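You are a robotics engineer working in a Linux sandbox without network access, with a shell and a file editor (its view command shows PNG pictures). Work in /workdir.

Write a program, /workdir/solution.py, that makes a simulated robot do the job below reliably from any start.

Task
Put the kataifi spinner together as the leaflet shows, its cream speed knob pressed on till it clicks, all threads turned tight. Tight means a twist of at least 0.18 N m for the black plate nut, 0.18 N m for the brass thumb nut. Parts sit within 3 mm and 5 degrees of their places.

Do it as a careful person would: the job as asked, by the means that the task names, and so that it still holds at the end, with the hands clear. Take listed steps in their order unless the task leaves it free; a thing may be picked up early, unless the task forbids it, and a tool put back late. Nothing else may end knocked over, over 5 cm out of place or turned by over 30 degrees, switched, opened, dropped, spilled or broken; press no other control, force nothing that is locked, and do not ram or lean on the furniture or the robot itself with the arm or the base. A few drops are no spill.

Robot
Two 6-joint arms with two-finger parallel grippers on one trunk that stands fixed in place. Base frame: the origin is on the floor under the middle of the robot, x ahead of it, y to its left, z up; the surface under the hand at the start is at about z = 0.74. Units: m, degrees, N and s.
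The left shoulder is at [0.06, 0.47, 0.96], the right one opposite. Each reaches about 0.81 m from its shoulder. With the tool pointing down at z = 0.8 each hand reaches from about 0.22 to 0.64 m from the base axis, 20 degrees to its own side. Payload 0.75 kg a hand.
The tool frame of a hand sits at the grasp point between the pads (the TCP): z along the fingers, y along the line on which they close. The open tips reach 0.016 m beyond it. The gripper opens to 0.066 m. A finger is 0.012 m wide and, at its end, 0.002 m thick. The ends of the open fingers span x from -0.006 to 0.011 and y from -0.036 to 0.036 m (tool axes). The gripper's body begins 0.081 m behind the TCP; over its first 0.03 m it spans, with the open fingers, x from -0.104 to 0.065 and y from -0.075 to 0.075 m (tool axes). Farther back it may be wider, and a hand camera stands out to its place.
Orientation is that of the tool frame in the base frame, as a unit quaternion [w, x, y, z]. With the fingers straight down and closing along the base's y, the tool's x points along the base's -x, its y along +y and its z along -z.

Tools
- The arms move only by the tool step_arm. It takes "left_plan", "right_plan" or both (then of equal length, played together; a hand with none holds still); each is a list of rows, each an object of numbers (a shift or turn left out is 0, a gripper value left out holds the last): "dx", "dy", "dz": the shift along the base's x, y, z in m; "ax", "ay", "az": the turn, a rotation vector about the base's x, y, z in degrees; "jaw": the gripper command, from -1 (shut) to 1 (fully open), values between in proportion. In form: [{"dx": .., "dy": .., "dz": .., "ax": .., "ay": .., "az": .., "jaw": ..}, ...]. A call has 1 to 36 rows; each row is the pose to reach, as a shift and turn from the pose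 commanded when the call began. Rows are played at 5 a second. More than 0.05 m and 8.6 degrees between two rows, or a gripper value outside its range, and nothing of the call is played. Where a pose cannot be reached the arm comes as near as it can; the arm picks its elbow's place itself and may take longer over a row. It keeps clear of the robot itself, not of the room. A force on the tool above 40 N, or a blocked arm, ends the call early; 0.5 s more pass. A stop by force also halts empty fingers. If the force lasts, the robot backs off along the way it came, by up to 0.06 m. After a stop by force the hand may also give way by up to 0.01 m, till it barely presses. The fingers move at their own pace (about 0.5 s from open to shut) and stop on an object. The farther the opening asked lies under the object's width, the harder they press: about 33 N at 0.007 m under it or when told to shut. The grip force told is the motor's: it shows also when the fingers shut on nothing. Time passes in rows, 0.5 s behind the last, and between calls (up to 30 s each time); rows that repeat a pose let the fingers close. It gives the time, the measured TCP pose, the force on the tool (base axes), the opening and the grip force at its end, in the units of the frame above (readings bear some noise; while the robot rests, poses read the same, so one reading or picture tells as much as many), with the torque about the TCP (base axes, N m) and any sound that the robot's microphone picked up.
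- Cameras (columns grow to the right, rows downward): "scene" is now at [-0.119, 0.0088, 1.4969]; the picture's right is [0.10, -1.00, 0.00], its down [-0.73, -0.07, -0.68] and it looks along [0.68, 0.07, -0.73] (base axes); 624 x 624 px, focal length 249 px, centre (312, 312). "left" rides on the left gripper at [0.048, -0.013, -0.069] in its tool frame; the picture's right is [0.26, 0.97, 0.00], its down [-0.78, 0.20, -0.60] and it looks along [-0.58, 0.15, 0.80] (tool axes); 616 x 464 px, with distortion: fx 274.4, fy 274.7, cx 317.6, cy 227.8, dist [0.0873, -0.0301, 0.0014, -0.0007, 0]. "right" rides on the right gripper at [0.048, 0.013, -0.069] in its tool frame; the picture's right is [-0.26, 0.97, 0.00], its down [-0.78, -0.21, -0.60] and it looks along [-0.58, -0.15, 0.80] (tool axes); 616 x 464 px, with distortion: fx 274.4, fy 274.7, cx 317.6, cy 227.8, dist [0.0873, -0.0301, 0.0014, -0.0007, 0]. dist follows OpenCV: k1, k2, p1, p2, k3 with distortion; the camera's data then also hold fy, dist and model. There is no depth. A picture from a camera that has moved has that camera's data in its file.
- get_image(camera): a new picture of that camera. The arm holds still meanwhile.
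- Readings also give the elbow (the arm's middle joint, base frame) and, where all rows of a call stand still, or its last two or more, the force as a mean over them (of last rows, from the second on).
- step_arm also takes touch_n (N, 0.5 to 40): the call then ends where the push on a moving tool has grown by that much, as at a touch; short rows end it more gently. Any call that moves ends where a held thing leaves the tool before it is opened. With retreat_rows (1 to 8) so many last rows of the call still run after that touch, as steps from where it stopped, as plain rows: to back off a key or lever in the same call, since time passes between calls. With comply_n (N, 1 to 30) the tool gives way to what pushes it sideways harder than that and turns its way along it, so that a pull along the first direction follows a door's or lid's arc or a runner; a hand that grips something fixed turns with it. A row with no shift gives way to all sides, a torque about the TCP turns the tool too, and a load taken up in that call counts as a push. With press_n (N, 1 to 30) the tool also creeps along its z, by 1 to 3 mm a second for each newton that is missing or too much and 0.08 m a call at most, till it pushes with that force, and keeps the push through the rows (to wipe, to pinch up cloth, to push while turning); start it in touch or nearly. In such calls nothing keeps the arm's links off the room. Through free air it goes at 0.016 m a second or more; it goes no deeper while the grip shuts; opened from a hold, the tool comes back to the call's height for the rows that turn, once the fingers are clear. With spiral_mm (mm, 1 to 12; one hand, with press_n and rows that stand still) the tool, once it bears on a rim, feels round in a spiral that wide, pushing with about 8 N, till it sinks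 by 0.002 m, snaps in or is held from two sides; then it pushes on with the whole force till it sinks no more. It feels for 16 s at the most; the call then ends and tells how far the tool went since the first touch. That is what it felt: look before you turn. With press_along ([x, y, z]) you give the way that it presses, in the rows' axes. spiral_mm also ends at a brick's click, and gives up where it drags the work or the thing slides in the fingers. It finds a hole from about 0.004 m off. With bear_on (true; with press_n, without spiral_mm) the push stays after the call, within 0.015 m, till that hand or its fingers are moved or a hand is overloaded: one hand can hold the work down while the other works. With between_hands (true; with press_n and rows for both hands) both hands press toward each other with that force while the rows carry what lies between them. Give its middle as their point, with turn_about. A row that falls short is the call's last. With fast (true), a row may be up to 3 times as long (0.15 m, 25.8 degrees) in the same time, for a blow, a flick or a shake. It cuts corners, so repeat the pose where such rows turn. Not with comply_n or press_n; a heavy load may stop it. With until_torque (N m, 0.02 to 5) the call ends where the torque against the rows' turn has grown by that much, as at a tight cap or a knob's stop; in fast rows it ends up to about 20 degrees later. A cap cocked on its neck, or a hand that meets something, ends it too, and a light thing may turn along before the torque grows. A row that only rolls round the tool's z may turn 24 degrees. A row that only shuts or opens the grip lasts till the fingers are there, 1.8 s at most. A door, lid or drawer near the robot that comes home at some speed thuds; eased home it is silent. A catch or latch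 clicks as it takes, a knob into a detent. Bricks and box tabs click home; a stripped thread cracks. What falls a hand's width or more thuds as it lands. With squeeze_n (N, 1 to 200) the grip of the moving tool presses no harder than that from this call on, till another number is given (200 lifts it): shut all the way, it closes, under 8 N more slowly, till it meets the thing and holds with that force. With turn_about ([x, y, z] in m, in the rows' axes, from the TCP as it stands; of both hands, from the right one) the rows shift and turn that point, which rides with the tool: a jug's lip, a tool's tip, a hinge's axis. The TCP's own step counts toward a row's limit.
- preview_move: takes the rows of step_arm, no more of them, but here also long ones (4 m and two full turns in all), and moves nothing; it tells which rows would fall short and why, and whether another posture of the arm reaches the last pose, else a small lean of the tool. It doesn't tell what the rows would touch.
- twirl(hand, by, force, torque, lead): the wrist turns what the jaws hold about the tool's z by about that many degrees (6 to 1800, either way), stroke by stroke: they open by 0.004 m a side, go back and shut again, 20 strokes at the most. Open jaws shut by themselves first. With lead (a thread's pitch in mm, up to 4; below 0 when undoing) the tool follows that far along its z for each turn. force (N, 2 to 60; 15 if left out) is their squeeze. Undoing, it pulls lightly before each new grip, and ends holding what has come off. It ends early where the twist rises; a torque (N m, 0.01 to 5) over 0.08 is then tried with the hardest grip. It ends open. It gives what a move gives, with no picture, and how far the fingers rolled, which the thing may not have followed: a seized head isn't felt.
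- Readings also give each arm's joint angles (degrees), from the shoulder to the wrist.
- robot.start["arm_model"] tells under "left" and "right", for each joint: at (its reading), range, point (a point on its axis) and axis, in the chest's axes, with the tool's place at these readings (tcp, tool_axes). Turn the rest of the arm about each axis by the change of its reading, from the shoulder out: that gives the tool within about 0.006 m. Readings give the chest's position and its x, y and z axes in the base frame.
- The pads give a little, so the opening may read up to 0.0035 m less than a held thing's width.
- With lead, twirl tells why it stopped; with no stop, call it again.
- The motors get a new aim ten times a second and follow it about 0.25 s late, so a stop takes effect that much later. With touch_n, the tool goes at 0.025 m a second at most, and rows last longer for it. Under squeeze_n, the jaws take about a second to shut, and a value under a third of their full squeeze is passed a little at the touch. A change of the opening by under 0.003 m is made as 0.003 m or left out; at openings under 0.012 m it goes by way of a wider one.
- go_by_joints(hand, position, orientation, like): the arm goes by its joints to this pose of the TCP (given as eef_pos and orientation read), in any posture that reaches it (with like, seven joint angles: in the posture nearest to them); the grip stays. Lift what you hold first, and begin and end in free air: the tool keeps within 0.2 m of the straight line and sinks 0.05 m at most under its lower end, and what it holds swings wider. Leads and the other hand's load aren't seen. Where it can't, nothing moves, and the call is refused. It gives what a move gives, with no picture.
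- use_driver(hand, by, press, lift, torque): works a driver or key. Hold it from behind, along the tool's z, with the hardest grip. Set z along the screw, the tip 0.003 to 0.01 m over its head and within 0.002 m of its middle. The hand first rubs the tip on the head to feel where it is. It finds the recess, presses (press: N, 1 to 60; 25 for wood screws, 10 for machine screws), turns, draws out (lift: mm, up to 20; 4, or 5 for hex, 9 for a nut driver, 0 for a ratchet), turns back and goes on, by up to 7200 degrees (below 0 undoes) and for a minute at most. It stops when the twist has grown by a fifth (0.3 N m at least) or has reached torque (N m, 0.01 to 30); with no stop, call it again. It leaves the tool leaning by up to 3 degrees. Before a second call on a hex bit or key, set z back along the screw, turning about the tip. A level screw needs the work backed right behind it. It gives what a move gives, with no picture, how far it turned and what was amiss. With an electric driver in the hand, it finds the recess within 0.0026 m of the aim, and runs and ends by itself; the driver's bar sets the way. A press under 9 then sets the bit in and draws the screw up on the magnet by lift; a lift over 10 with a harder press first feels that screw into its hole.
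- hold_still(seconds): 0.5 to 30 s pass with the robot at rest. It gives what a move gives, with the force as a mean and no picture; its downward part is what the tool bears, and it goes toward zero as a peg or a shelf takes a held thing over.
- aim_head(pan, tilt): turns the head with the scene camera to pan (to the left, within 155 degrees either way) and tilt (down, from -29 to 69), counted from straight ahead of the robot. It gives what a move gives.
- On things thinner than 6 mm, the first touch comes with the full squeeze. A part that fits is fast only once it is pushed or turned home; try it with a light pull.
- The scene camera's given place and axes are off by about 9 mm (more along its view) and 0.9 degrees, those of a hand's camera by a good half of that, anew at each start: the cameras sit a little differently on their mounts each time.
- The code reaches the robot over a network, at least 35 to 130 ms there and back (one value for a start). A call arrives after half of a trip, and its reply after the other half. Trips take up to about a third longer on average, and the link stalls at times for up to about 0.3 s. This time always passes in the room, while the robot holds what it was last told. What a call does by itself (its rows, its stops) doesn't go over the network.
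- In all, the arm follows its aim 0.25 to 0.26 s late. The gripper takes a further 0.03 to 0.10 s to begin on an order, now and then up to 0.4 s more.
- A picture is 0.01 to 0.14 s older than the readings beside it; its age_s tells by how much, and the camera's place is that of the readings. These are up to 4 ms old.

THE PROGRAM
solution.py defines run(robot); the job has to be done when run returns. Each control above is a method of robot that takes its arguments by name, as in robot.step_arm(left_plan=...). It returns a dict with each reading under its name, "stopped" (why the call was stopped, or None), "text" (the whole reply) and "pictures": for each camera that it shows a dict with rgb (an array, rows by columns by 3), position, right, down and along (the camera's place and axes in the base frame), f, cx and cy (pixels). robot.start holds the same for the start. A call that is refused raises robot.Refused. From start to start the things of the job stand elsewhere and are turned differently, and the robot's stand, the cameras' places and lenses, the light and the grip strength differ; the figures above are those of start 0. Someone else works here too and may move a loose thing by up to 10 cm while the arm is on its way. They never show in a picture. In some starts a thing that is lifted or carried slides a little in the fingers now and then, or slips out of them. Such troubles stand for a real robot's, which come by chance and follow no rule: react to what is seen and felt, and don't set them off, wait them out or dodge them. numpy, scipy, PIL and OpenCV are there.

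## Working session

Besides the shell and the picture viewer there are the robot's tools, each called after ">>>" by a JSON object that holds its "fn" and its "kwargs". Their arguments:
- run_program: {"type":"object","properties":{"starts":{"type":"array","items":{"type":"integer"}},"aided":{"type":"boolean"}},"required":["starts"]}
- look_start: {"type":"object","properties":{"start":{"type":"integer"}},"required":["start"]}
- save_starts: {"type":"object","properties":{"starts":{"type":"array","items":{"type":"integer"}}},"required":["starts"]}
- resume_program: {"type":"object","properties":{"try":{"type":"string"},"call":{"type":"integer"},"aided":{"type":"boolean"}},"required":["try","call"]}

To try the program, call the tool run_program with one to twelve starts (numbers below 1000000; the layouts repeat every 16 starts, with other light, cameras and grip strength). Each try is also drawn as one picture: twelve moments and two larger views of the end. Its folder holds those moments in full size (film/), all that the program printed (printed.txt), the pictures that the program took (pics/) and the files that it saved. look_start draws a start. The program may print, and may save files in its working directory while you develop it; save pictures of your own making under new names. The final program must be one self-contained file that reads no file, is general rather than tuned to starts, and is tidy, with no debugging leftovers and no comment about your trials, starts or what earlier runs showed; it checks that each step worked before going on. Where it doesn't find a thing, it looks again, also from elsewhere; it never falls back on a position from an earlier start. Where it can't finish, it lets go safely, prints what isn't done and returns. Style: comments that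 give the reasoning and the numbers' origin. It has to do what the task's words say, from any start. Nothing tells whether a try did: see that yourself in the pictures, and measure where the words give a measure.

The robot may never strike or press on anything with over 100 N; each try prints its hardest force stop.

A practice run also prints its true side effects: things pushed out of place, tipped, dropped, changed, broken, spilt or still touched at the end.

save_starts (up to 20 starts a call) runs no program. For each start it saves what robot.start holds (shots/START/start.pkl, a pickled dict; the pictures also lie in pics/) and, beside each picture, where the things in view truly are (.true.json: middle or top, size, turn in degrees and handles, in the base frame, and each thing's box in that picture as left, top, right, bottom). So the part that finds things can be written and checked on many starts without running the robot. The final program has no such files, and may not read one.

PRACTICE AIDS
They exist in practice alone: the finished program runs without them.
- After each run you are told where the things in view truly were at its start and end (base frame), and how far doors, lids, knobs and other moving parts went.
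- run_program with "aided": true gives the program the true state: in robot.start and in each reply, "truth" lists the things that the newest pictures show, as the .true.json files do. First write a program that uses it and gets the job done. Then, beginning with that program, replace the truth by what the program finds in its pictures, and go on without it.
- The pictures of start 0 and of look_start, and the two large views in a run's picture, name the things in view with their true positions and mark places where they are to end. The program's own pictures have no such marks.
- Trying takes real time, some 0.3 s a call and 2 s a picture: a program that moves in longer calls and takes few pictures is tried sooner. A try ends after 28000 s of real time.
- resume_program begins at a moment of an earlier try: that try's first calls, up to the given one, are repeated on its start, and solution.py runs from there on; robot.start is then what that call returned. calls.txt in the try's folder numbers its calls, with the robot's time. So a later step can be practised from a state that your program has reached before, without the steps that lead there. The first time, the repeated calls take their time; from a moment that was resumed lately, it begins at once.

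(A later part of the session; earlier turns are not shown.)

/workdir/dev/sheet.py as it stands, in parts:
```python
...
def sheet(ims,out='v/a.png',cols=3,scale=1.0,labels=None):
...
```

>>> {"fn": "run_program", "kwargs": {"starts": [88,89,90,91,92,93,94,95,96,97,98,99], "aided": false}}

```text
start 88: the program ran to its end; ended at 2575 s after 1503 calls; force stops 0; side effects: none; picture: runs/031_start88/film.png
truly, at the start (base frame, m): spinner base middle [0.507, 0.074, 0.815], turned -89.0 degrees; black drive hub middle [0.435, 0.38, 0.747], turned -68.0 degrees; copper hot plate middle [0.637, 0.47, 0.751], turned -168.0 degrees; spacer sleeve middle [0.437, 0.516, 0.771], turned 5.0 degrees; spacer sleeve middle [0.348, 0.501, 0.771], turned 66.0 degrees; brass nozzle middle [0.285, 0.464, 0.746], turned 78.0 degrees; brass nozzle middle [0.352, 0.212, 0.746], turned 56.0 degrees; brass nozzle middle [0.454, 0.278, 0.746], turned -74.0 degrees; brass nozzle middle [0.644, 0.275, 0.745], turned 91.0 degrees; brass nozzle middle [0.294, 0.281, 0.745], turned 115.0 degrees; brass nozzle middle [0.298, 0.131, 0.768], turned -175.0 degrees; nozzle bar middle [0.495, -0.125, 0.745], turned 0.0 degrees; white batter hopper middle [0.515, -0.207, 0.768], turned -5.0 degrees; hopper lid middle [0.523, -0.296, 0.754], turned -1.0 degrees; black plate nut middle [0.303, 0.345, 0.749], turned 109.0 degrees; brass thumb nut middle [0.301, -0.162, 0.752], turned 150.0 degrees
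truly, at the end (base frame, m): spinner base middle [0.507, 0.074, 0.815], turned -88.0 degrees; copper hot plate middle [0.507, 0.075, 0.815], turned -177.0 degrees; spacer sleeve middle [0.502, 0.215, 0.821], turned -3.0 degrees; spacer sleeve middle [0.511, -0.066, 0.821], turned -61.0 degrees; nozzle bar middle [0.507, 0.075, 0.857], turned 91.0 degrees; white batter hopper middle [0.506, 0.075, 0.89], turned 92.0 degrees; hopper lid middle [0.506, 0.076, 0.926], turned 92.0 degrees; black plate nut middle [0.507, 0.074, 0.835], turned -52.0 degrees; brass thumb nut middle [0.511, -0.066, 0.888], turned -119.0 degrees; brass thumb nut middle [0.503, 0.214, 0.888], turned 169.0 degrees; cream speed knob middle [0.438, -0.053, 0.802], turned 136.0 degrees; baklava middle [0.432, -0.53, 0.759], turned -86.0 degrees; oblong sweet dish middle [0.47, -0.53, 0.745], turned -90.0 degrees; honey cookie middle [0.508, -0.53, 0.759], turned -93.0 degrees
Trying again: the plate is not where it was.
Trying again: found no way to move the bar.
Done: the spinner is put together.

start 89: the program ran to its end; ended at 2619 s after 1611 calls; force stops 0; side effects: none; picture: runs/031_start89/film.png
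truly, at the start (base frame, m): spinner base middle [0.529, 0.081, 0.815], turned -88.0 degrees; black drive hub middle [0.611, 0.306, 0.747], turned -32.0 degrees; copper hot plate middle [0.546, 0.478, 0.751], turned 84.0 degrees; spacer sleeve middle [0.34, 0.471, 0.771], turned -111.0 degrees; spacer sleeve middle [0.528, 0.276, 0.771], turned -23.0 degrees; brass nozzle middle [0.345, 0.539, 0.745], turned 86.0 degrees; brass nozzle middle [0.292, 0.308, 0.746], turned -163.0 degrees; brass nozzle middle [0.355, 0.279, 0.746], turned 45.0 degrees; brass nozzle middle [0.378, 0.081, 0.745], turned -163.0 degrees; brass nozzle middle [0.27, 0.168, 0.745], turned -66.0 degrees; brass nozzle middle [0.441, 0.328, 0.746], turned -52.0 degrees; nozzle bar middle [0.473, -0.132, 0.745], turned -2.0 degrees; white batter hopper middle [0.51, -0.201, 0.768], turned 1.0 degrees; hopper lid middle [0.391, -0.36, 0.754], turned 138.0 degrees; black plate nut middle [0.385, 0.411, 0.749], turned -117.0 degrees; brass thumb nut middle [0.314, -0.22, 0.752], turned -173.0 degrees
truly, at the end (base frame, m): spinner base middle [0.528, 0.082, 0.815], turned -88.0 degrees; copper hot plate middle [0.529, 0.081, 0.815], turned 92.0 degrees; spacer sleeve middle [0.524, 0.221, 0.821], turned -88.0 degrees; spacer sleeve middle [0.533, -0.058, 0.821], turned 39.0 degrees; nozzle bar middle [0.528, 0.082, 0.857], turned 92.0 degrees; white batter hopper middle [0.529, 0.082, 0.89], turned 92.0 degrees; hopper lid middle [0.528, 0.083, 0.926], turned 92.0 degrees; brass thumb nut middle [0.533, -0.058, 0.888], turned -100.0 degrees; brass thumb nut middle [0.523, 0.222, 0.888], turned -170.0 degrees; cream speed knob middle [0.461, -0.046, 0.802], turned -75.0 degrees; baklava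 middle [0.432, -0.53, 0.759], turned -86.0 degrees; oblong sweet dish middle [0.47, -0.53, 0.745], turned -90.0 degrees; honey cookie middle [0.508, -0.53, 0.759], turned -93.0 degrees
Trying again: stopped in row 4 (right hand): the held thing left the tool; the commanded pose is now the measured one.
Trying again: the thumb nut is not where it was.
Trying again: stopped in row 14 (right hand): the held thing left the tool; the commanded pose is now the measured one.
Trying again: stopped in row 7 (left hand): the held thing left the tool; the commanded pose is now the measured one.
Done: the spinner is put together.

start 90: the program ran to its end; ended at 2413 s after 1439 calls; force stops 0; side effects: none; picture: runs/031_start90/film.png
truly, at the start (base frame, m): spinner base middle [0.517, 0.005, 0.815], turned -88.0 degrees; black drive hub middle [0.329, 0.188, 0.747], turned -94.0 degrees; copper hot plate middle [0.571, 0.349, 0.751], turned -173.0 degrees; spacer sleeve middle [0.317, 0.433, 0.771], turned -178.0 degrees; spacer sleeve middle [0.38, 0.251, 0.771], turned -109.0 degrees; brass nozzle middle [0.383, 0.192, 0.746], turned 180.0 degrees; brass nozzle middle [0.364, 0.379, 0.746], turned -21.0 degrees; brass nozzle middle [0.339, -0.16, 0.746], turned 52.0 degrees; brass nozzle middle [0.292, 0.123, 0.745], turned 121.0 degrees; brass nozzle middle [0.373, -0.022, 0.745], turned -14.0 degrees; brass nozzle middle [0.288, -0.084, 0.746], turned -171.0 degrees; nozzle bar middle [0.495, -0.225, 0.745], turned 0.0 degrees; white batter hopper middle [0.594, -0.303, 0.768], turned 2.0 degrees; hopper lid middle [0.526, -0.45, 0.754], turned -50.0 degrees; black plate nut middle [0.327, 0.282, 0.749], turned -71.0 degrees; brass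 thumb nut middle [0.386, -0.323, 0.752], turned -55.0 degrees
truly, at the end (base frame, m): spinner base middle [0.517, 0.005, 0.815], turned -88.0 degrees; copper hot plate middle [0.517, 0.005, 0.815], turned -179.0 degrees; spacer sleeve middle [0.522, -0.135, 0.821], turned -126.0 degrees; spacer sleeve middle [0.513, 0.146, 0.821], turned 31.0 degrees; brass nozzle middle [0.515, 0.092, 0.852], turned 2.0 degrees; nozzle bar middle [0.518, 0.006, 0.857], turned 92.0 degrees; white batter hopper middle [0.518, 0.006, 0.89], turned 92.0 degrees; hopper lid middle [0.518, 0.005, 0.926], turned -88.0 degrees; black plate nut middle [0.517, 0.005, 0.835], turned -19.0 degrees; brass thumb nut middle [0.512, 0.145, 0.888], turned 117.0 degrees; brass thumb nut middle [0.522, -0.135, 0.888], turned 27.0 degrees; cream speed knob middle [0.449, -0.122, 0.802], turned 30.0 degrees; baklava middle [0.432, -0.63, 0.759], turned -86.0 degrees; oblong sweet dish middle [0.47, -0.63, 0.745], turned -90.0 degrees; honey cookie middle [0.508, -0.63, 0.759], turned -93.0 degrees; baked kataifi shrimp middle [0.478, 0.808, 0.758], turned -94.0 degrees
Trying again: the plate is not where it was.
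Trying again: the nozzle had not gone home.
Trying again: the nozzle had not gone home.
Trying again: the nozzle had not gone home.
Done: the spinner is put together.

start 91: the program ran to its end; ended at 2250 s after 1359 calls; force stops 0; side effects: none; picture: runs/031_start91/film.png
truly, at the start (base frame, m): spinner base middle [0.528, -0.111, 0.815], turned -92.0 degrees; black drive hub middle [0.337, 0.098, 0.747], turned -133.0 degrees; copper hot plate middle [0.588, 0.275, 0.751], turned -131.0 degrees; spacer sleeve middle [0.3, 0.375, 0.771], turned 117.0 degrees; spacer sleeve middle [0.351, 0.202, 0.771], turned -161.0 degrees; brass nozzle middle [0.374, -0.09, 0.746], turned 176.0 degrees; brass nozzle middle [0.282, -0.307, 0.746], turned -34.0 degrees; brass nozzle middle [0.289, -0.169, 0.746], turned 162.0 degrees; brass nozzle middle [0.342, 0.04, 0.745], turned -87.0 degrees; brass nozzle middle [0.379, -0.142, 0.746], turned -4.0 degrees; brass nozzle middle [0.293, -0.359, 0.746], turned 78.0 degrees; nozzle bar middle [0.495, -0.325, 0.745], turned 0.0 degrees; white batter hopper middle [0.51, -0.42, 0.768], turned -1.0 degrees; hopper lid middle [0.489, -0.495, 0.754], turned -2.0 degrees; black plate nut middle [0.395, 0.255, 0.749], turned 88.0 degrees; brass thumb nut middle [0.518, -0.563, 0.752], turned 143.0 degrees
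truly, at the end (base frame, m): spinner base middle [0.528, -0.111, 0.815], turned -92.0 degrees; copper hot plate middle [0.529, -0.11, 0.815], turned 179.0 degrees; spacer sleeve middle [0.524, -0.25, 0.821], turned -71.0 degrees; spacer sleeve middle [0.533, 0.029, 0.821], turned -50.0 degrees; nozzle bar middle [0.528, -0.111, 0.857], turned 88.0 degrees; white batter hopper middle [0.528, -0.11, 0.89], turned 88.0 degrees; hopper lid middle [0.528, -0.11, 0.926], turned -91.0 degrees; black plate nut middle [0.528, -0.111, 0.835], turned 136.0 degrees; brass thumb nut middle [0.532, 0.029, 0.888], turned 146.0 degrees; brass thumb nut middle [0.524, -0.251, 0.888], turned -105.0 degrees; cream speed knob middle [0.453, -0.234, 0.802], turned 145.0 degrees; baklava middle [0.432, -0.73, 0.759], turned -86.0 degrees; baked kataifi shrimp middle [0.478, 0.708, 0.758], turned -94.0 degrees; oblong sweet dish middle [0.47, -0.73, 0.745], turned -90.0 degrees; honey cookie middle [0.508, -0.73, 0.759], turned -93.0 degrees; baked kataifi shrimp middle [0.534, 0.708, 0.758], turned -87.0 degrees
Trying again: stopped in row 6 (left hand): the held thing left the tool; the commanded pose is now the measured one.
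Trying again: stopped in row 20 (right hand): the held thing left the tool; the commanded pose is now the measured one.
Done: the spinner is put together.

start 92: the program ran to its end; ended at 2362 s after 1421 calls; force stops 0; side effects: none; picture: runs/031_start92/film.png
truly, at the start (base frame, m): spinner base middle [0.529, -0.113, 0.815], turned -94.0 degrees; black drive hub middle [0.383, 0.161, 0.747], turned -147.0 degrees; copper hot plate middle [0.539, 0.196, 0.751], turned -89.0 degrees; spacer sleeve middle [0.557, 0.36, 0.771], turned 54.0 degrees; spacer sleeve middle [0.417, 0.356, 0.771], turned -48.0 degrees; brass nozzle middle [0.295, 0.194, 0.745], turned 94.0 degrees; brass nozzle middle [0.381, -0.025, 0.745], turned 111.0 degrees; brass nozzle middle [0.335, 0.079, 0.746], turned -42.0 degrees; brass nozzle middle [0.372, -0.135, 0.746], turned -180.0 degrees; brass nozzle middle [0.381, -0.218, 0.745], turned -12.0 degrees; brass nozzle middle [0.327, -0.219, 0.768], turned -86.0 degrees; nozzle bar middle [0.488, -0.33, 0.745], turned 0.0 degrees; white batter hopper middle [0.554, -0.424, 0.768], turned -1.0 degrees; hopper lid middle [0.522, -0.515, 0.754], turned -12.0 degrees; black plate nut middle [0.312, 0.239, 0.749], turned -135.0 degrees; brass thumb nut middle [0.373, -0.573, 0.752], turned -58.0 degrees
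truly, at the end (base frame, m): spinner base middle [0.528, -0.114, 0.815], turned -94.0 degrees; copper hot plate middle [0.529, -0.113, 0.815], turned 179.0 degrees; spacer sleeve middle [0.52, -0.253, 0.821], turned 138.0 degrees; spacer sleeve middle [0.538, 0.027, 0.821], turned 25.0 degrees; brass nozzle middle [0.533, -0.053, 0.852], turned 15.0 degrees; brass nozzle middle [0.532, -0.077, 0.852], turned -163.0 degrees; nozzle bar middle [0.529, -0.113, 0.857], turned 86.0 degrees; white batter hopper middle [0.528, -0.114, 0.89], turned 86.0 degrees; hopper lid middle [0.528, -0.114, 0.926], turned -93.0 degrees; brass thumb nut middle [0.519, -0.253, 0.888], turned 140.0 degrees; brass thumb nut middle [0.538, 0.026, 0.888], turned -131.0 degrees; cream speed knob middle [0.448, -0.233, 0.802], turned -76.0 degrees; baklava middle [0.432, -0.73, 0.759], turned -86.0 degrees; baked kataifi shrimp middle [0.478, 0.708, 0.758], turned -94.0 degrees; oblong sweet dish middle [0.47, -0.73, 0.745], turned -90.0 degrees; baked kataifi shrimp middle [0.534, 0.708, 0.758], turned -87.0 degrees
Trying again: stopped in row 6 (right hand): the held thing left the tool; the commanded pose is now the measured one.
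Trying again: stopped in row 6 (right hand): the held thing left the tool; the commanded pose is now the measured one.
Done: the spinner is put together.

start 93: the program ran to its end; ended at 2006 s after 1155 calls; force stops 0; side effects: none; picture: runs/031_start93/film.png
truly, at the start (base frame, m): spinner base middle [0.471, -0.05, 0.815], turned -88.0 degrees; black drive hub middle [0.407, 0.261, 0.747], turned -82.0 degrees; copper hot plate middle [0.576, 0.305, 0.751], turned -96.0 degrees; spacer sleeve middle [0.264, 0.325, 0.771], turned -154.0 degrees; spacer sleeve middle [0.361, 0.361, 0.771], turned -41.0 degrees; brass nozzle middle [0.606, 0.152, 0.745], turned -69.0 degrees; brass nozzle middle [0.321, 0.199, 0.746], turned 136.0 degrees; brass nozzle middle [0.267, 0.26, 0.746], turned -149.0 degrees; brass nozzle middle [0.266, 0.101, 0.746], turned 70.0 degrees; brass nozzle middle [0.327, -0.056, 0.746], turned 24.0 degrees; brass nozzle middle [0.237, -0.137, 0.745], turned -29.0 degrees; nozzle bar middle [0.414, -0.267, 0.745], turned -1.0 degrees; white batter hopper middle [0.496, -0.366, 0.768], turned -8.0 degrees; hopper lid middle [0.546, -0.534, 0.754], turned 13.0 degrees; black plate nut middle [0.294, 0.406, 0.749], turned 33.0 degrees; brass thumb nut middle [0.27, -0.374, 0.752], turned -50.0 degrees
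truly, at the end (base frame, m): spinner base middle [0.47, -0.051, 0.815], turned -87.0 degrees; copper hot plate middle [0.47, -0.051, 0.815], turned -96.0 degrees; spacer sleeve middle [0.464, 0.09, 0.821], turned -64.0 degrees; spacer sleeve middle [0.476, -0.19, 0.821], turned 140.0 degrees; brass nozzle middle [0.467, 0.035, 0.852], turned -9.0 degrees; nozzle bar middle [0.47, -0.05, 0.857], turned 93.0 degrees; white batter hopper middle [0.47, -0.051, 0.89], turned 93.0 degrees; hopper lid middle [0.47, -0.051, 0.926], turned 92.0 degrees; black plate nut middle [0.47, -0.051, 0.835], turned 54.0 degrees; brass thumb nut middle [0.477, -0.19, 0.888], turned -38.0 degrees; brass thumb nut middle [0.464, 0.089, 0.888], turned 169.0 degrees; cream speed knob middle [0.404, -0.179, 0.802], turned -38.0 degrees; baklava middle [0.382, -0.68, 0.759], turned -86.0 degrees; oblong sweet dish middle [0.42, -0.68, 0.745], turned -90.0 degrees; honey cookie middle [0.458, -0.68, 0.759], turned -93.0 degrees; baked kataifi shrimp middle [0.428, 0.758, 0.758], turned -94.0 degrees
Done: the spinner is put together.

start 94: the program ran to its end; ended at 3325 s after 1929 calls; force stops 1, the hardest at 41 N; side effects: none; picture: runs/031_start94/film.png
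truly, at the start (base frame, m): spinner base middle [0.505, 0.05, 0.815], turned -90.0 degrees; black drive hub middle [0.383, 0.297, 0.747], turned -13.0 degrees; copper hot plate middle [0.538, 0.39, 0.751], turned -85.0 degrees; spacer sleeve middle [0.357, 0.406, 0.771], turned -164.0 degrees; spacer sleeve middle [0.344, 0.209, 0.771], turned 161.0 degrees; brass nozzle middle [0.374, -0.106, 0.746], turned 156.0 degrees; brass nozzle middle [0.405, -0.133, 0.746], turned 99.0 degrees; brass nozzle middle [0.29, 0.043, 0.746], turned 10.0 degrees; brass nozzle middle [0.363, 0.146, 0.768], turned 75.0 degrees; brass nozzle middle [0.309, 0.367, 0.745], turned 89.0 degrees; brass nozzle middle [0.366, -0.002, 0.746], turned 179.0 degrees; nozzle bar middle [0.495, -0.175, 0.745], turned 0.0 degrees; white batter hopper middle [0.515, -0.26, 0.768], turned 0.0 degrees; hopper lid middle [0.554, -0.386, 0.754], turned -30.0 degrees; black plate nut middle [0.384, 0.499, 0.749], turned 164.0 degrees; brass thumb nut middle [0.303, -0.105, 0.752], turned -74.0 degrees
truly, at the end (base frame, m): spinner base middle [0.501, 0.046, 0.815], turned -92.0 degrees; copper hot plate middle [0.501, 0.046, 0.815], turned 173.0 degrees; spacer sleeve middle [0.495, -0.095, 0.821], turned 53.0 degrees; spacer sleeve middle [0.506, 0.185, 0.821], turned -152.0 degrees; nozzle bar middle [0.501, 0.045, 0.857], turned 88.0 degrees; white batter hopper middle [0.501, 0.046, 0.89], turned 88.0 degrees; hopper lid middle [0.554, -0.386, 0.754], turned -30.0 degrees; brass thumb nut middle [0.658, -0.191, 0.753], turned 14.0 degrees; brass thumb nut middle [0.495, -0.094, 0.888], turned 9.0 degrees; cream speed knob middle [0.305, -0.168, 0.75], turned -77.0 degrees; baklava middle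 [0.432, -0.58, 0.759], turned -86.0 degrees; oblong sweet dish middle [0.47, -0.58, 0.745], turned -90.0 degrees; honey cookie middle [0.508, -0.58, 0.759], turned -93.0 degrees
Trying again: stopped in row 24 (right hand): the held thing left the tool; the commanded pose is now the measured one.
Trying again: the thumb nut is not on its seat.
Trying again: the thumb nut does not go into its place.
Trying again: the thumb nut does not go into its place.
Trying again: cannot take the thumb nut to its place.
Trying again: step_arm was refused: row 4 steps farther than a row can; nothing moved.
Trying again: cannot find the thumb nut.
Not done: thumb nut, lid, knob (stopped (right hand): the force on the tool passed its limit at 41 N (the readings are from after the stop); the commanded pose is now the measured one).

start 95: the program ran to its end; ended at 2660 s after 1590 calls; force stops 0; side effects: none; picture: runs/031_start95/film.png
truly, at the start (base frame, m): spinner base middle [0.532, 0.004, 0.815], turned 91.0 degrees; black drive hub middle [0.39, 0.217, 0.747], turned -31.0 degrees; copper hot plate middle [0.587, 0.388, 0.751], turned 150.0 degrees; spacer sleeve middle [0.446, 0.216, 0.771], turned -1.0 degrees; spacer sleeve middle [0.317, 0.33, 0.771], turned -1.0 degrees; brass nozzle middle [0.384, 0.028, 0.745], turned -5.0 degrees; brass nozzle middle [0.385, -0.043, 0.746], turned 8.0 degrees; brass nozzle middle [0.304, -0.288, 0.746], turned 99.0 degrees; brass nozzle middle [0.38, 0.145, 0.745], turned 112.0 degrees; brass nozzle middle [0.303, 0.18, 0.745], turned -89.0 degrees; brass nozzle middle [0.387, -0.395, 0.746], turned 119.0 degrees; nozzle bar middle [0.481, -0.217, 0.745], turned -1.0 degrees; white batter hopper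 middle [0.56, -0.3, 0.768], turned 6.0 degrees; hopper lid middle [0.609, -0.446, 0.754], turned -167.0 degrees; black plate nut middle [0.309, 0.236, 0.749], turned -59.0 degrees; brass thumb nut middle [0.382, -0.161, 0.752], turned 70.0 degrees
truly, at the end (base frame, m): spinner base middle [0.532, 0.004, 0.815], turned 91.0 degrees; copper hot plate middle [0.532, 0.005, 0.815], turned 179.0 degrees; spacer sleeve middle [0.536, -0.135, 0.821], turned 118.0 degrees; spacer sleeve middle [0.529, 0.144, 0.821], turned 99.0 degrees; nozzle bar middle [0.533, 0.004, 0.857], turned 91.0 degrees; white batter hopper middle [0.532, 0.005, 0.89], turned 91.0 degrees; hopper lid middle [0.533, 0.005, 0.926], turned -89.0 degrees; black plate nut middle [0.532, 0.004, 0.835], turned -142.0 degrees; brass thumb nut middle [0.536, -0.136, 0.888], turned 147.0 degrees; brass thumb nut middle [0.529, 0.144, 0.888], turned 67.0 degrees; cream speed knob middle [0.601, 0.131, 0.802], turned -122.0 degrees; baklava middle [0.432, -0.63, 0.759], turned -86.0 degrees; oblong sweet dish middle [0.47, -0.63, 0.745], turned -90.0 degrees; honey cookie middle [0.508, -0.63, 0.759], turned -93.0 degrees; baked kataifi shrimp middle [0.478, 0.808, 0.758], turned -94.0 degrees
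Trying again: stopped in row 8 (left hand): the held thing left the tool; the commanded pose is now the measured one.
Trying again: the nozzle had not gone home.
Trying again: stopped in row 7 (left hand): the held thing left the tool; the commanded pose is now the measured one.
Trying again: the thumb nut is not where it was.
Trying again: the knob does not go into its place.
Trying again: the knob is not where it was.
Done: the spinner is put together.

start 96: the program ran to its end; ended at 2069 s after 1261 calls; force stops 0; side effects: none; picture: runs/031_start96/film.png
truly, at the start (base frame, m): spinner base middle [0.529, 0.078, 0.815], turned -91.0 degrees; black drive hub middle [0.455, 0.285, 0.747], turned -165.0 degrees; copper hot plate middle [0.605, 0.478, 0.751], turned -58.0 degrees; spacer sleeve middle [0.371, 0.412, 0.771], turned 9.0 degrees; spacer sleeve middle [0.315, 0.268, 0.771], turned -144.0 degrees; brass nozzle middle [0.378, 0.272, 0.745], turned -7.0 degrees; brass nozzle middle [0.292, 0.445, 0.746], turned -168.0 degrees; brass nozzle middle [0.38, 0.174, 0.746], turned -171.0 degrees; brass nozzle middle [0.403, 0.348, 0.746], turned -87.0 degrees; brass nozzle middle [0.381, 0.112, 0.746], turned 23.0 degrees; brass nozzle middle [0.287, 0.08, 0.746], turned -125.0 degrees; nozzle bar middle [0.476, -0.137, 0.745], turned -4.0 degrees; white batter hopper middle [0.496, -0.22, 0.768], turned 2.0 degrees; hopper lid middle [0.49, -0.295, 0.754], turned 0.0 degrees; black plate nut middle [0.388, 0.524, 0.749], turned -156.0 degrees; brass thumb nut middle [0.412, -0.373, 0.752], turned -113.0 degrees
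truly, at the end (base frame, m): spinner base middle [0.528, 0.078, 0.815], turned -92.0 degrees; copper hot plate middle [0.528, 0.077, 0.815], turned -92.0 degrees; spacer sleeve middle [0.523, -0.062, 0.821], turned -134.0 degrees; spacer sleeve middle [0.533, 0.218, 0.821], turned -71.0 degrees; nozzle bar middle [0.528, 0.077, 0.857], turned 88.0 degrees; white batter hopper middle [0.528, 0.079, 0.89], turned 88.0 degrees; hopper lid middle [0.527, 0.079, 0.926], turned 88.0 degrees; black plate nut middle [0.528, 0.078, 0.835], turned -136.0 degrees; brass thumb nut middle [0.532, 0.218, 0.888], turned 23.0 degrees; brass thumb nut middle [0.524, -0.062, 0.888], turned -149.0 degrees; cream speed knob middle [0.452, -0.045, 0.802], turned 10.0 degrees; baklava middle [0.432, -0.53, 0.759], turned -86.0 degrees; oblong sweet dish middle [0.47, -0.53, 0.745], turned -90.0 degrees; honey cookie middle [0.508, -0.53, 0.759], turned -93.0 degrees
Trying again: something near the thumb nut has been moved.
Done: the spinner is put together.

start 97: the program ran to its end; ended at 2384 s after 1460 calls; force stops 0; side effects: none; picture: runs/031_start97/film.png
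truly, at the start (base frame, m): spinner base middle [0.511, 0.095, 0.815], turned -88.0 degrees; black drive hub middle [0.469, 0.396, 0.747], turned 49.0 degrees; copper hot plate middle [0.652, 0.469, 0.751], turned -19.0 degrees; spacer sleeve middle [0.462, 0.568, 0.771], turned 96.0 degrees; spacer sleeve middle [0.396, 0.382, 0.771], turned 42.0 degrees; brass nozzle middle [0.353, 0.224, 0.745], turned 75.0 degrees; brass nozzle middle [0.318, 0.364, 0.746], turned 18.0 degrees; brass nozzle middle [0.285, -0.06, 0.746], turned 70.0 degrees; brass nozzle middle [0.378, -0.016, 0.746], turned -38.0 degrees; brass nozzle middle [0.38, 0.302, 0.745], turned -39.0 degrees; brass nozzle middle [0.305, 0.286, 0.746], turned 67.0 degrees; nozzle bar middle [0.444, -0.134, 0.745], turned -2.0 degrees; white batter hopper middle [0.576, -0.213, 0.768], turned -1.0 degrees; hopper lid middle [0.539, -0.348, 0.754], turned -175.0 degrees; black plate nut middle [0.337, 0.434, 0.749], turned 152.0 degrees; brass thumb nut middle [0.336, -0.204, 0.752], turned -68.0 degrees
truly, at the end (base frame, m): spinner base middle [0.51, 0.095, 0.815], turned -88.0 degrees; copper hot plate middle [0.51, 0.095, 0.815], turned -89.0 degrees; spacer sleeve middle [0.506, 0.235, 0.821], turned 76.0 degrees; spacer sleeve middle [0.513, -0.044, 0.821], turned -70.0 degrees; nozzle bar middle [0.51, 0.096, 0.857], turned 91.0 degrees; white batter hopper middle [0.509, 0.096, 0.89], turned 92.0 degrees; hopper lid middle [0.51, 0.096, 0.926], turned -89.0 degrees; black plate nut middle [0.51, 0.095, 0.835], turned -152.0 degrees; brass thumb nut middle [0.506, 0.235, 0.888], turned -133.0 degrees; brass thumb nut middle [0.513, -0.045, 0.888], turned 65.0 degrees; cream speed knob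 middle [0.441, -0.032, 0.802], turned -124.0 degrees; baklava middle [0.432, -0.53, 0.759], turned -86.0 degrees; oblong sweet dish middle [0.47, -0.53, 0.745], turned -90.0 degrees; honey cookie middle [0.508, -0.53, 0.759], turned -93.0 degrees
Trying again: the thumb nut is not where it was.
Done: the spinner is put together.

start 98: the program ran to its end; ended at 2288 s after 1297 calls; force stops 0; side effects: none; picture: runs/031_start98/film.png
truly, at the start (base frame, m): spinner base middle [0.505, 0.1, 0.815], turned -90.0 degrees; black drive hub middle [0.349, 0.382, 0.747], turned 36.0 degrees; copper hot plate middle [0.576, 0.459, 0.751], turned -83.0 degrees; spacer sleeve middle [0.359, 0.543, 0.771], turned 164.0 degrees; spacer sleeve middle [0.394, 0.457, 0.771], turned -107.0 degrees; brass nozzle middle [0.363, 0.293, 0.745], turned 146.0 degrees; brass nozzle middle [0.437, 0.31, 0.746], turned -106.0 degrees; brass nozzle middle [0.318, -0.225, 0.746], turned 127.0 degrees; brass nozzle middle [0.324, -0.04, 0.746], turned 127.0 degrees; brass nozzle middle [0.293, 0.166, 0.745], turned 1.0 degrees; brass nozzle middle [0.275, 0.05, 0.745], turned -98.0 degrees; nozzle bar middle [0.49, -0.121, 0.745], turned 2.0 degrees; white batter hopper middle [0.54, -0.204, 0.768], turned 0.0 degrees; hopper lid middle [0.522, -0.289, 0.754], turned -4.0 degrees; black plate nut middle [0.378, 0.604, 0.749], turned -128.0 degrees; brass thumb nut middle [0.329, -0.399, 0.752], turned 102.0 degrees
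truly, at the end (base frame, m): spinner base middle [0.505, 0.1, 0.815], turned -90.0 degrees; copper hot plate middle [0.506, 0.099, 0.815], turned -91.0 degrees; spacer sleeve middle [0.506, 0.24, 0.821], turned -6.0 degrees; spacer sleeve middle [0.505, -0.041, 0.821], turned -77.0 degrees; nozzle bar middle [0.506, 0.101, 0.857], turned 90.0 degrees; white batter hopper middle [0.505, 0.1, 0.89], turned 90.0 degrees; hopper lid middle [0.505, 0.101, 0.926], turned 90.0 degrees; black plate nut middle [0.505, 0.1, 0.835], turned -70.0 degrees; brass thumb nut middle [0.505, 0.24, 0.888], turned -45.0 degrees; brass thumb nut middle [0.505, -0.04, 0.888], turned -172.0 degrees; cream speed knob middle [0.433, -0.025, 0.802], turned -105.0 degrees; baklava middle [0.432, -0.53, 0.759], turned -86.0 degrees; oblong sweet dish middle [0.47, -0.53, 0.745], turned -90.0 degrees; honey cookie middle [0.508, -0.53, 0.759], turned -93.0 degrees
Done: the spinner is put together.

start 99: the program ran to its end; ended at 2242 s after 1298 calls; force stops 0; side effects: none; picture: runs/031_start99/film.png
truly, at the start (base frame, m): spinner base middle [0.527, -0.105, 0.815], turned -87.0 degrees; black drive hub middle [0.323, 0.102, 0.747], turned -71.0 degrees; copper hot plate middle [0.531, 0.204, 0.751], turned -86.0 degrees; spacer sleeve middle [0.345, 0.333, 0.771], turned 178.0 degrees; spacer sleeve middle [0.304, 0.355, 0.771], turned -99.0 degrees; brass nozzle middle [0.351, 0.239, 0.745], turned -3.0 degrees; brass nozzle middle [0.3, -0.04, 0.746], turned 6.0 degrees; brass nozzle middle [0.301, 0.044, 0.746], turned 126.0 degrees; brass nozzle middle [0.286, -0.141, 0.745], turned -95.0 degrees; brass nozzle middle [0.298, -0.331, 0.745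], turned -71.0 degrees; brass nozzle middle [0.311, -0.244, 0.746], turned -73.0 degrees; nozzle bar middle [0.495, -0.325, 0.745], turned 0.0 degrees; white batter hopper middle [0.613, -0.391, 0.768], turned 1.0 degrees; hopper lid middle [0.631, -0.563, 0.754], turned -37.0 degrees; black plate nut middle [0.299, 0.174, 0.749], turned 100.0 degrees; brass thumb nut middle [0.349, -0.61, 0.752], turned -86.0 degrees
truly, at the end (base frame, m): spinner base middle [0.527, -0.106, 0.815], turned -87.0 degrees; copper hot plate middle [0.527, -0.105, 0.815], turned -177.0 degrees; spacer sleeve middle [0.534, -0.245, 0.821], turned 27.0 degrees; spacer sleeve middle [0.52, 0.034, 0.821], turned -42.0 degrees; nozzle bar middle [0.528, -0.105, 0.857], turned 93.0 degrees; white batter hopper middle [0.527, -0.106, 0.89], turned 93.0 degrees; hopper lid middle [0.528, -0.106, 0.926], turned 93.0 degrees; brass thumb nut middle [0.534, -0.245, 0.888], turned 129.0 degrees; brass thumb nut middle [0.52, 0.034, 0.888], turned -110.0 degrees; cream speed knob middle [0.461, -0.234, 0.802], turned 112.0 degrees; baklava middle [0.432, -0.73, 0.759], turned -86.0 degrees; baked kataifi shrimp middle [0.478, 0.708, 0.758], turned -94.0 degrees; oblong sweet dish middle [0.47, -0.73, 0.745], turned -90.0 degrees; honey cookie middle [0.508, -0.73, 0.759], turned -93.0 degrees; baked kataifi shrimp middle [0.534, 0.708, 0.758], turned -87.0 degrees; baked kataifi shrimp middle [0.476, 0.804, 0.758], turned -85.0 degrees
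Done: the spinner is put together.
```

```bash
cd /workdir; ls runs/031_start94 runs/031_start94/film; ls runs/031_start94/pics | tail -5; head -3 runs/031_start94/calls.txt | cut -c1-400; grep -n -i -E "left the tool|refus|passed its limit" runs/031_start94/calls.txt | cut -c1-300
```

```text
runs/031_start94:
calls.txt
film
film.png
pics
printed.txt
solution.py

runs/031_start94/film:
00_0s.png
01_81s.png
02_134s.png
03_295s.png
04_584s.png
05_811s.png
06_1118s.png
07_1407s.png
08_1924s.png
09_2628s.png
10_2913s.png
11_3325s.png
983_left.png
986_left.json
986_left.png
993_left.json
993_left.png
1 1.3 s step_arm
2 1.4 s get_image
3 2.5 s step_arm
```

View /workdir/runs/031_start94/film.png

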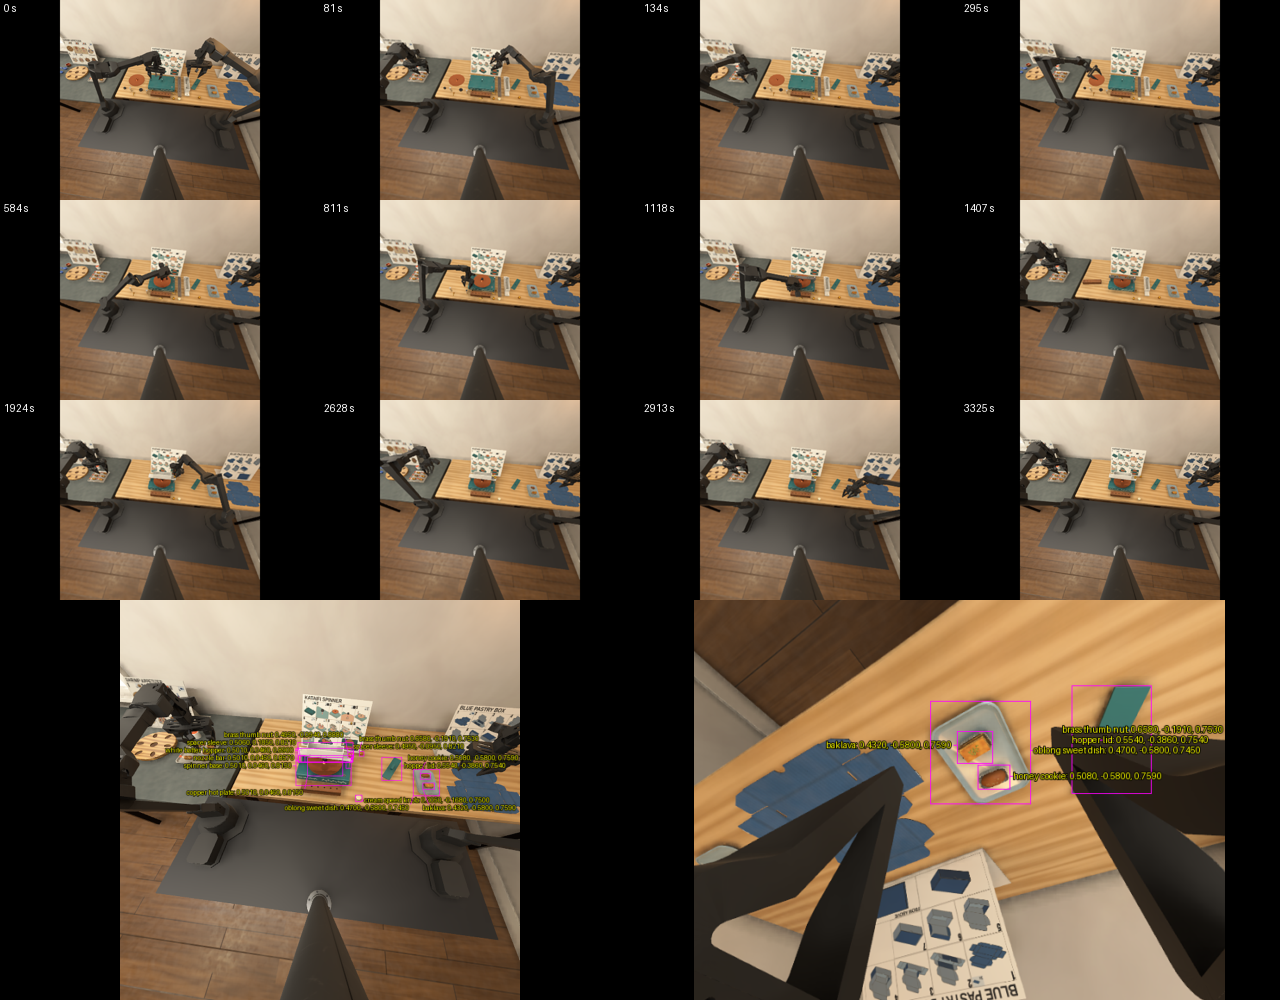

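```bash
cd /workdir/runs/031_start94; cat printed.txt | cut -c1-200; ls pics/*.png | sed 's/pics.//; s/.png//' | sort -n | awk -F_ '$1>1150' | tr '\n' ' '; echo; sed -n '1200,1929p' calls.txt | awk '{printf "%s:%s:%s ", $1,int($2),substr($4,1,2)} ' | fold -w 4000 | head -0; cat pics/993_left.json; cat ../../dev/sheet.py
```

```text
Trying again: stopped in row 24 (right hand): the held thing left the tool; the commanded pose is now the measured one.
Trying again: the thumb nut is not on its seat.
Trying again: the thumb nut does not go into its place.
Trying again: the thumb nut does not go into its place.
Trying again: cannot take the thumb nut to its place.
Trying again: step_arm was refused: row 4 steps farther than a row can; nothing moved.
Trying again: cannot find the thumb nut.
Not done: thumb nut, lid, knob (stopped (right hand): the force on the tool passed its limit at 41 N (the readings are from after the stop); the commanded pose is now the measured one).
1231_right 1235_right 1238_right 1241_right 1244_right 1247_right 1250_right 1252_left 1257_left 1259_left 1262_left 1265_left 1268_left 1271_left 1274_left 1277_left 1280_left 1282_right 1287_right 1290_right 1293_right 1296_right 1299_right 1302_right 1305_right 1309_right 1312_right 1316_right 1324_right 1327_right 1341_right 1345_right 1352_right 1356_right 1366_right 1371_right 1383_right 1385_right 1389_right 1395_right 1402_right 1405_right 1409_right 1417_right 1422_right 1440_right 1444_right 1468_right 1477_right 1489_right 1493_right 1519_right 1522_right 1528_right 1532_right 1536_right 1539_right 1544_right 1547_right 1550_right 1553_right 1556_right 1558_left 1563_left 1565_left 1568_left 1571_left 1575_left 1578_left 1581_left 1584_left 1587_left 1589_right 1595_right 1599_right 1602_right 1605_right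 1608_right 1611_right 1614_right 1617_right 1623_left 1626_left 1629_left 1633_left 1636_left 1639_left 1642_left 1645_left 1647_left 1651_left 1654_left 1657_left 1660_left 1663_left 1666_left 1669_left 1671_right 1676_right 1679_right 1682_right 1685_right 1688_right 1691_right 1693_left 1698_left 1701_left 1704_left 1707_left 1710_left 1713_left 1716_left 1719_left 1722_left 1725_left 1728_left 1730_right 1735_right 1738_right 1741_right 1744_right 1747_right 1750_right 1754_right 1757_right 1760_right 1763_right 1766_right 1769_right 1772_right 1777_right 1780_right 1783_right 1786_right 1788_right 1791_right 1794_right 1797_right 1800_right 1803_right 1806_right 1809_right 1811_left 1817_left 1820_left 1823_left 1826_left 1829_left 1832_left 1835_left 1837_left 1840_left 1843_left 1846_left 1849_left 1853_left 1856_left 1859_left 1863_left 1866_left 1871_left 1874_left 1876_right 1881_right 1884_right 1887_right 1891_right 1894_right 1897_right 1900_right 1903_right 1906_right 1909_right 1913_right 1916_right 1943_right 1946_right 1949_right 1954_right 1957_right 1961_right 1964_right 1968_right 1970_left 1975_left 1978_left 1981_left 1984_left 1987_left 1990_left 1996_right 2000_right 
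{"position": [0.3221, 0.1018, 0.8335], "right": [0.9451, 0.3095, -0.1043], "down": [0.278, -0.5947, 0.7544], "along": [0.1714, -0.742, -0.6481], "f": 274.4, "cx": 317.6, "cy": 227.8, "fy": 274.7, "dist": [0.0873, -0.0301, 0.0014, -0.0007, 0], "model": "radial", "age_s": 0.049}import sys,pickle,numpy as np
from PIL import Image,ImageDraw
def pics(run):
    L=pickle.load(open(run+'/log.pkl','rb'))
    return [(kw.get('name',''),c,p,r) for n,kw,r in L for c,p in r['pictures'].items()]
def sheet(ims,out='v/a.png',cols=3,scale=1.0,labels=None):
    ims=[Image.fromarray(i) if isinstance(i,np.ndarray) else i for i in ims]
    w=int(max(i.width for i in ims)*scale);h=int(max(i.height for i in ims)*scale)
    W=Image.new('RGB',(w*cols,h*((len(ims)+cols-1)//cols)))
    for k,i in enumerate(ims):
        i=i.resize((int(i.width*scale),int(i.height*scale)),Image.LANCZOS)
        if labels: ImageDraw.Draw(i).text((3,3),str(labels[k]),fill=(255,255,0))
        W.paste(i,((k%cols)*w,(k//cols)*h))
    W.save(out)
def plot(series,w=600,h=150,title=''):
    import cv2
    im=np.full((h,w,3),255,np.uint8); xs=np.concatenate([s[0] for s in series]); ys=np.concatenate([s[1] for s in series])
    x0,x1,y0,y1=xs.min(),xs.max()+1e-9,ys.min(),ys.max()+1e-9
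    for (x,y),c in zip(series,[(220,0,0),(0,0,220),(0,150,0),(200,120,0),(150,0,150),(0,150,150)]):
        p=np.c_[5+(np.array(x)-x0)/(x1-x0)*(w-10),h-5-(np.array(y)-y0)/(y1-y0)*(h-10)].astype(np.int32)
        cv2.polylines(im,[p],False,c,1,cv2.LINE_AA)
        for q in p: cv2.circle(im,tuple(map(int,q)),2,c,-1)
    cv2.putText(im,f'{title} y {y0:.2f}..{y1:.2f} x {x0:.1f}..{x1:.1f}',(5,12),0,.4,(0,0,0)); im[-1]=0; im[:,-1]=0
    return im
```

```bash
cd /workdir/dev; cat > cs.py <<'EOF'
"""cs.py RUN scale cols n1 n2 ...: contact sheet of the program's pictures"""
import sys,glob
from sheet import *
run,scale,cols=sys.argv[1],float(sys.argv[2]),int(sys.argv[3])
fs=[glob.glob(f'/workdir/runs/{run}/pics/{int(n):03d}_*.png')[0] for n in sys.argv[4:]]
sheet([Image.open(f).convert('RGB') for f in fs],cols=cols,scale=scale,labels=[f.split('/')[-1][:-4] for f in fs])
EOF
python cs.py 031_start94 0.55 4 1305 1309 1312 1316 1324 1327 1341 1345 1352 1356 1366 1371 1383 1385 1389 1395
```

```text
(no output)
```

View /workdir/dev/v/a.png

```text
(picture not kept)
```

```bash
cd /workdir/dev; ls ../runs/031_start94/pics/*.png | sed 's/.*pics.//; s/.png//' | sort -n | awk -F_ '$1>1020 && $1<1240' | tr '\n' ' '; echo; L=$(ls ../runs/031_start94/pics/*.png | sed 's/.*pics.//; s/_.*//' | sort -n | awk '$1<1245' | tail -12); python cs.py 031_start94 0.55 4 $L; ls ../runs/031_start94/pics/*.png | wc -l; grep -c get_image ../runs/031_start94/calls.txt; grep get_image ../runs/031_start94/calls.txt | awk '$1>1000 && $1<1300{printf "%s@%d ",$1,$2}'
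```

```text
1021_right 1028_right 1036_left 1040_left 1048_left 1051_left 1059_left 1066_left 1072_right 1076_right 1084_right 1087_right 1100_right 1106_right 1231_right 1235_right 1238_right 
379
376
1003@1695 1009@1704 1013@1709 1021@1716 1024@1724 1036@1735 1042@1740 1165@2024 1168@2027 1171@2030 1174@2031 1177@2035 1180@2040 1183@2044 1185@2045 1190@2056 1192@2058 1195@2062 1198@2066 1201@2069 1204@2074 1207@2080 1210@2086 1213@2089 1215@2090 1220@2099 1223@2102 1226@2106 1229@2112 1232@2115 1235@2119 1238@2129 1241@2133 1244@2138 1248@2145 1256@2153 1259@2158 1273@2187 1277@2190 1284@2213 1288@2216 1298@2243 
```

View /workdir/dev/v/a.png

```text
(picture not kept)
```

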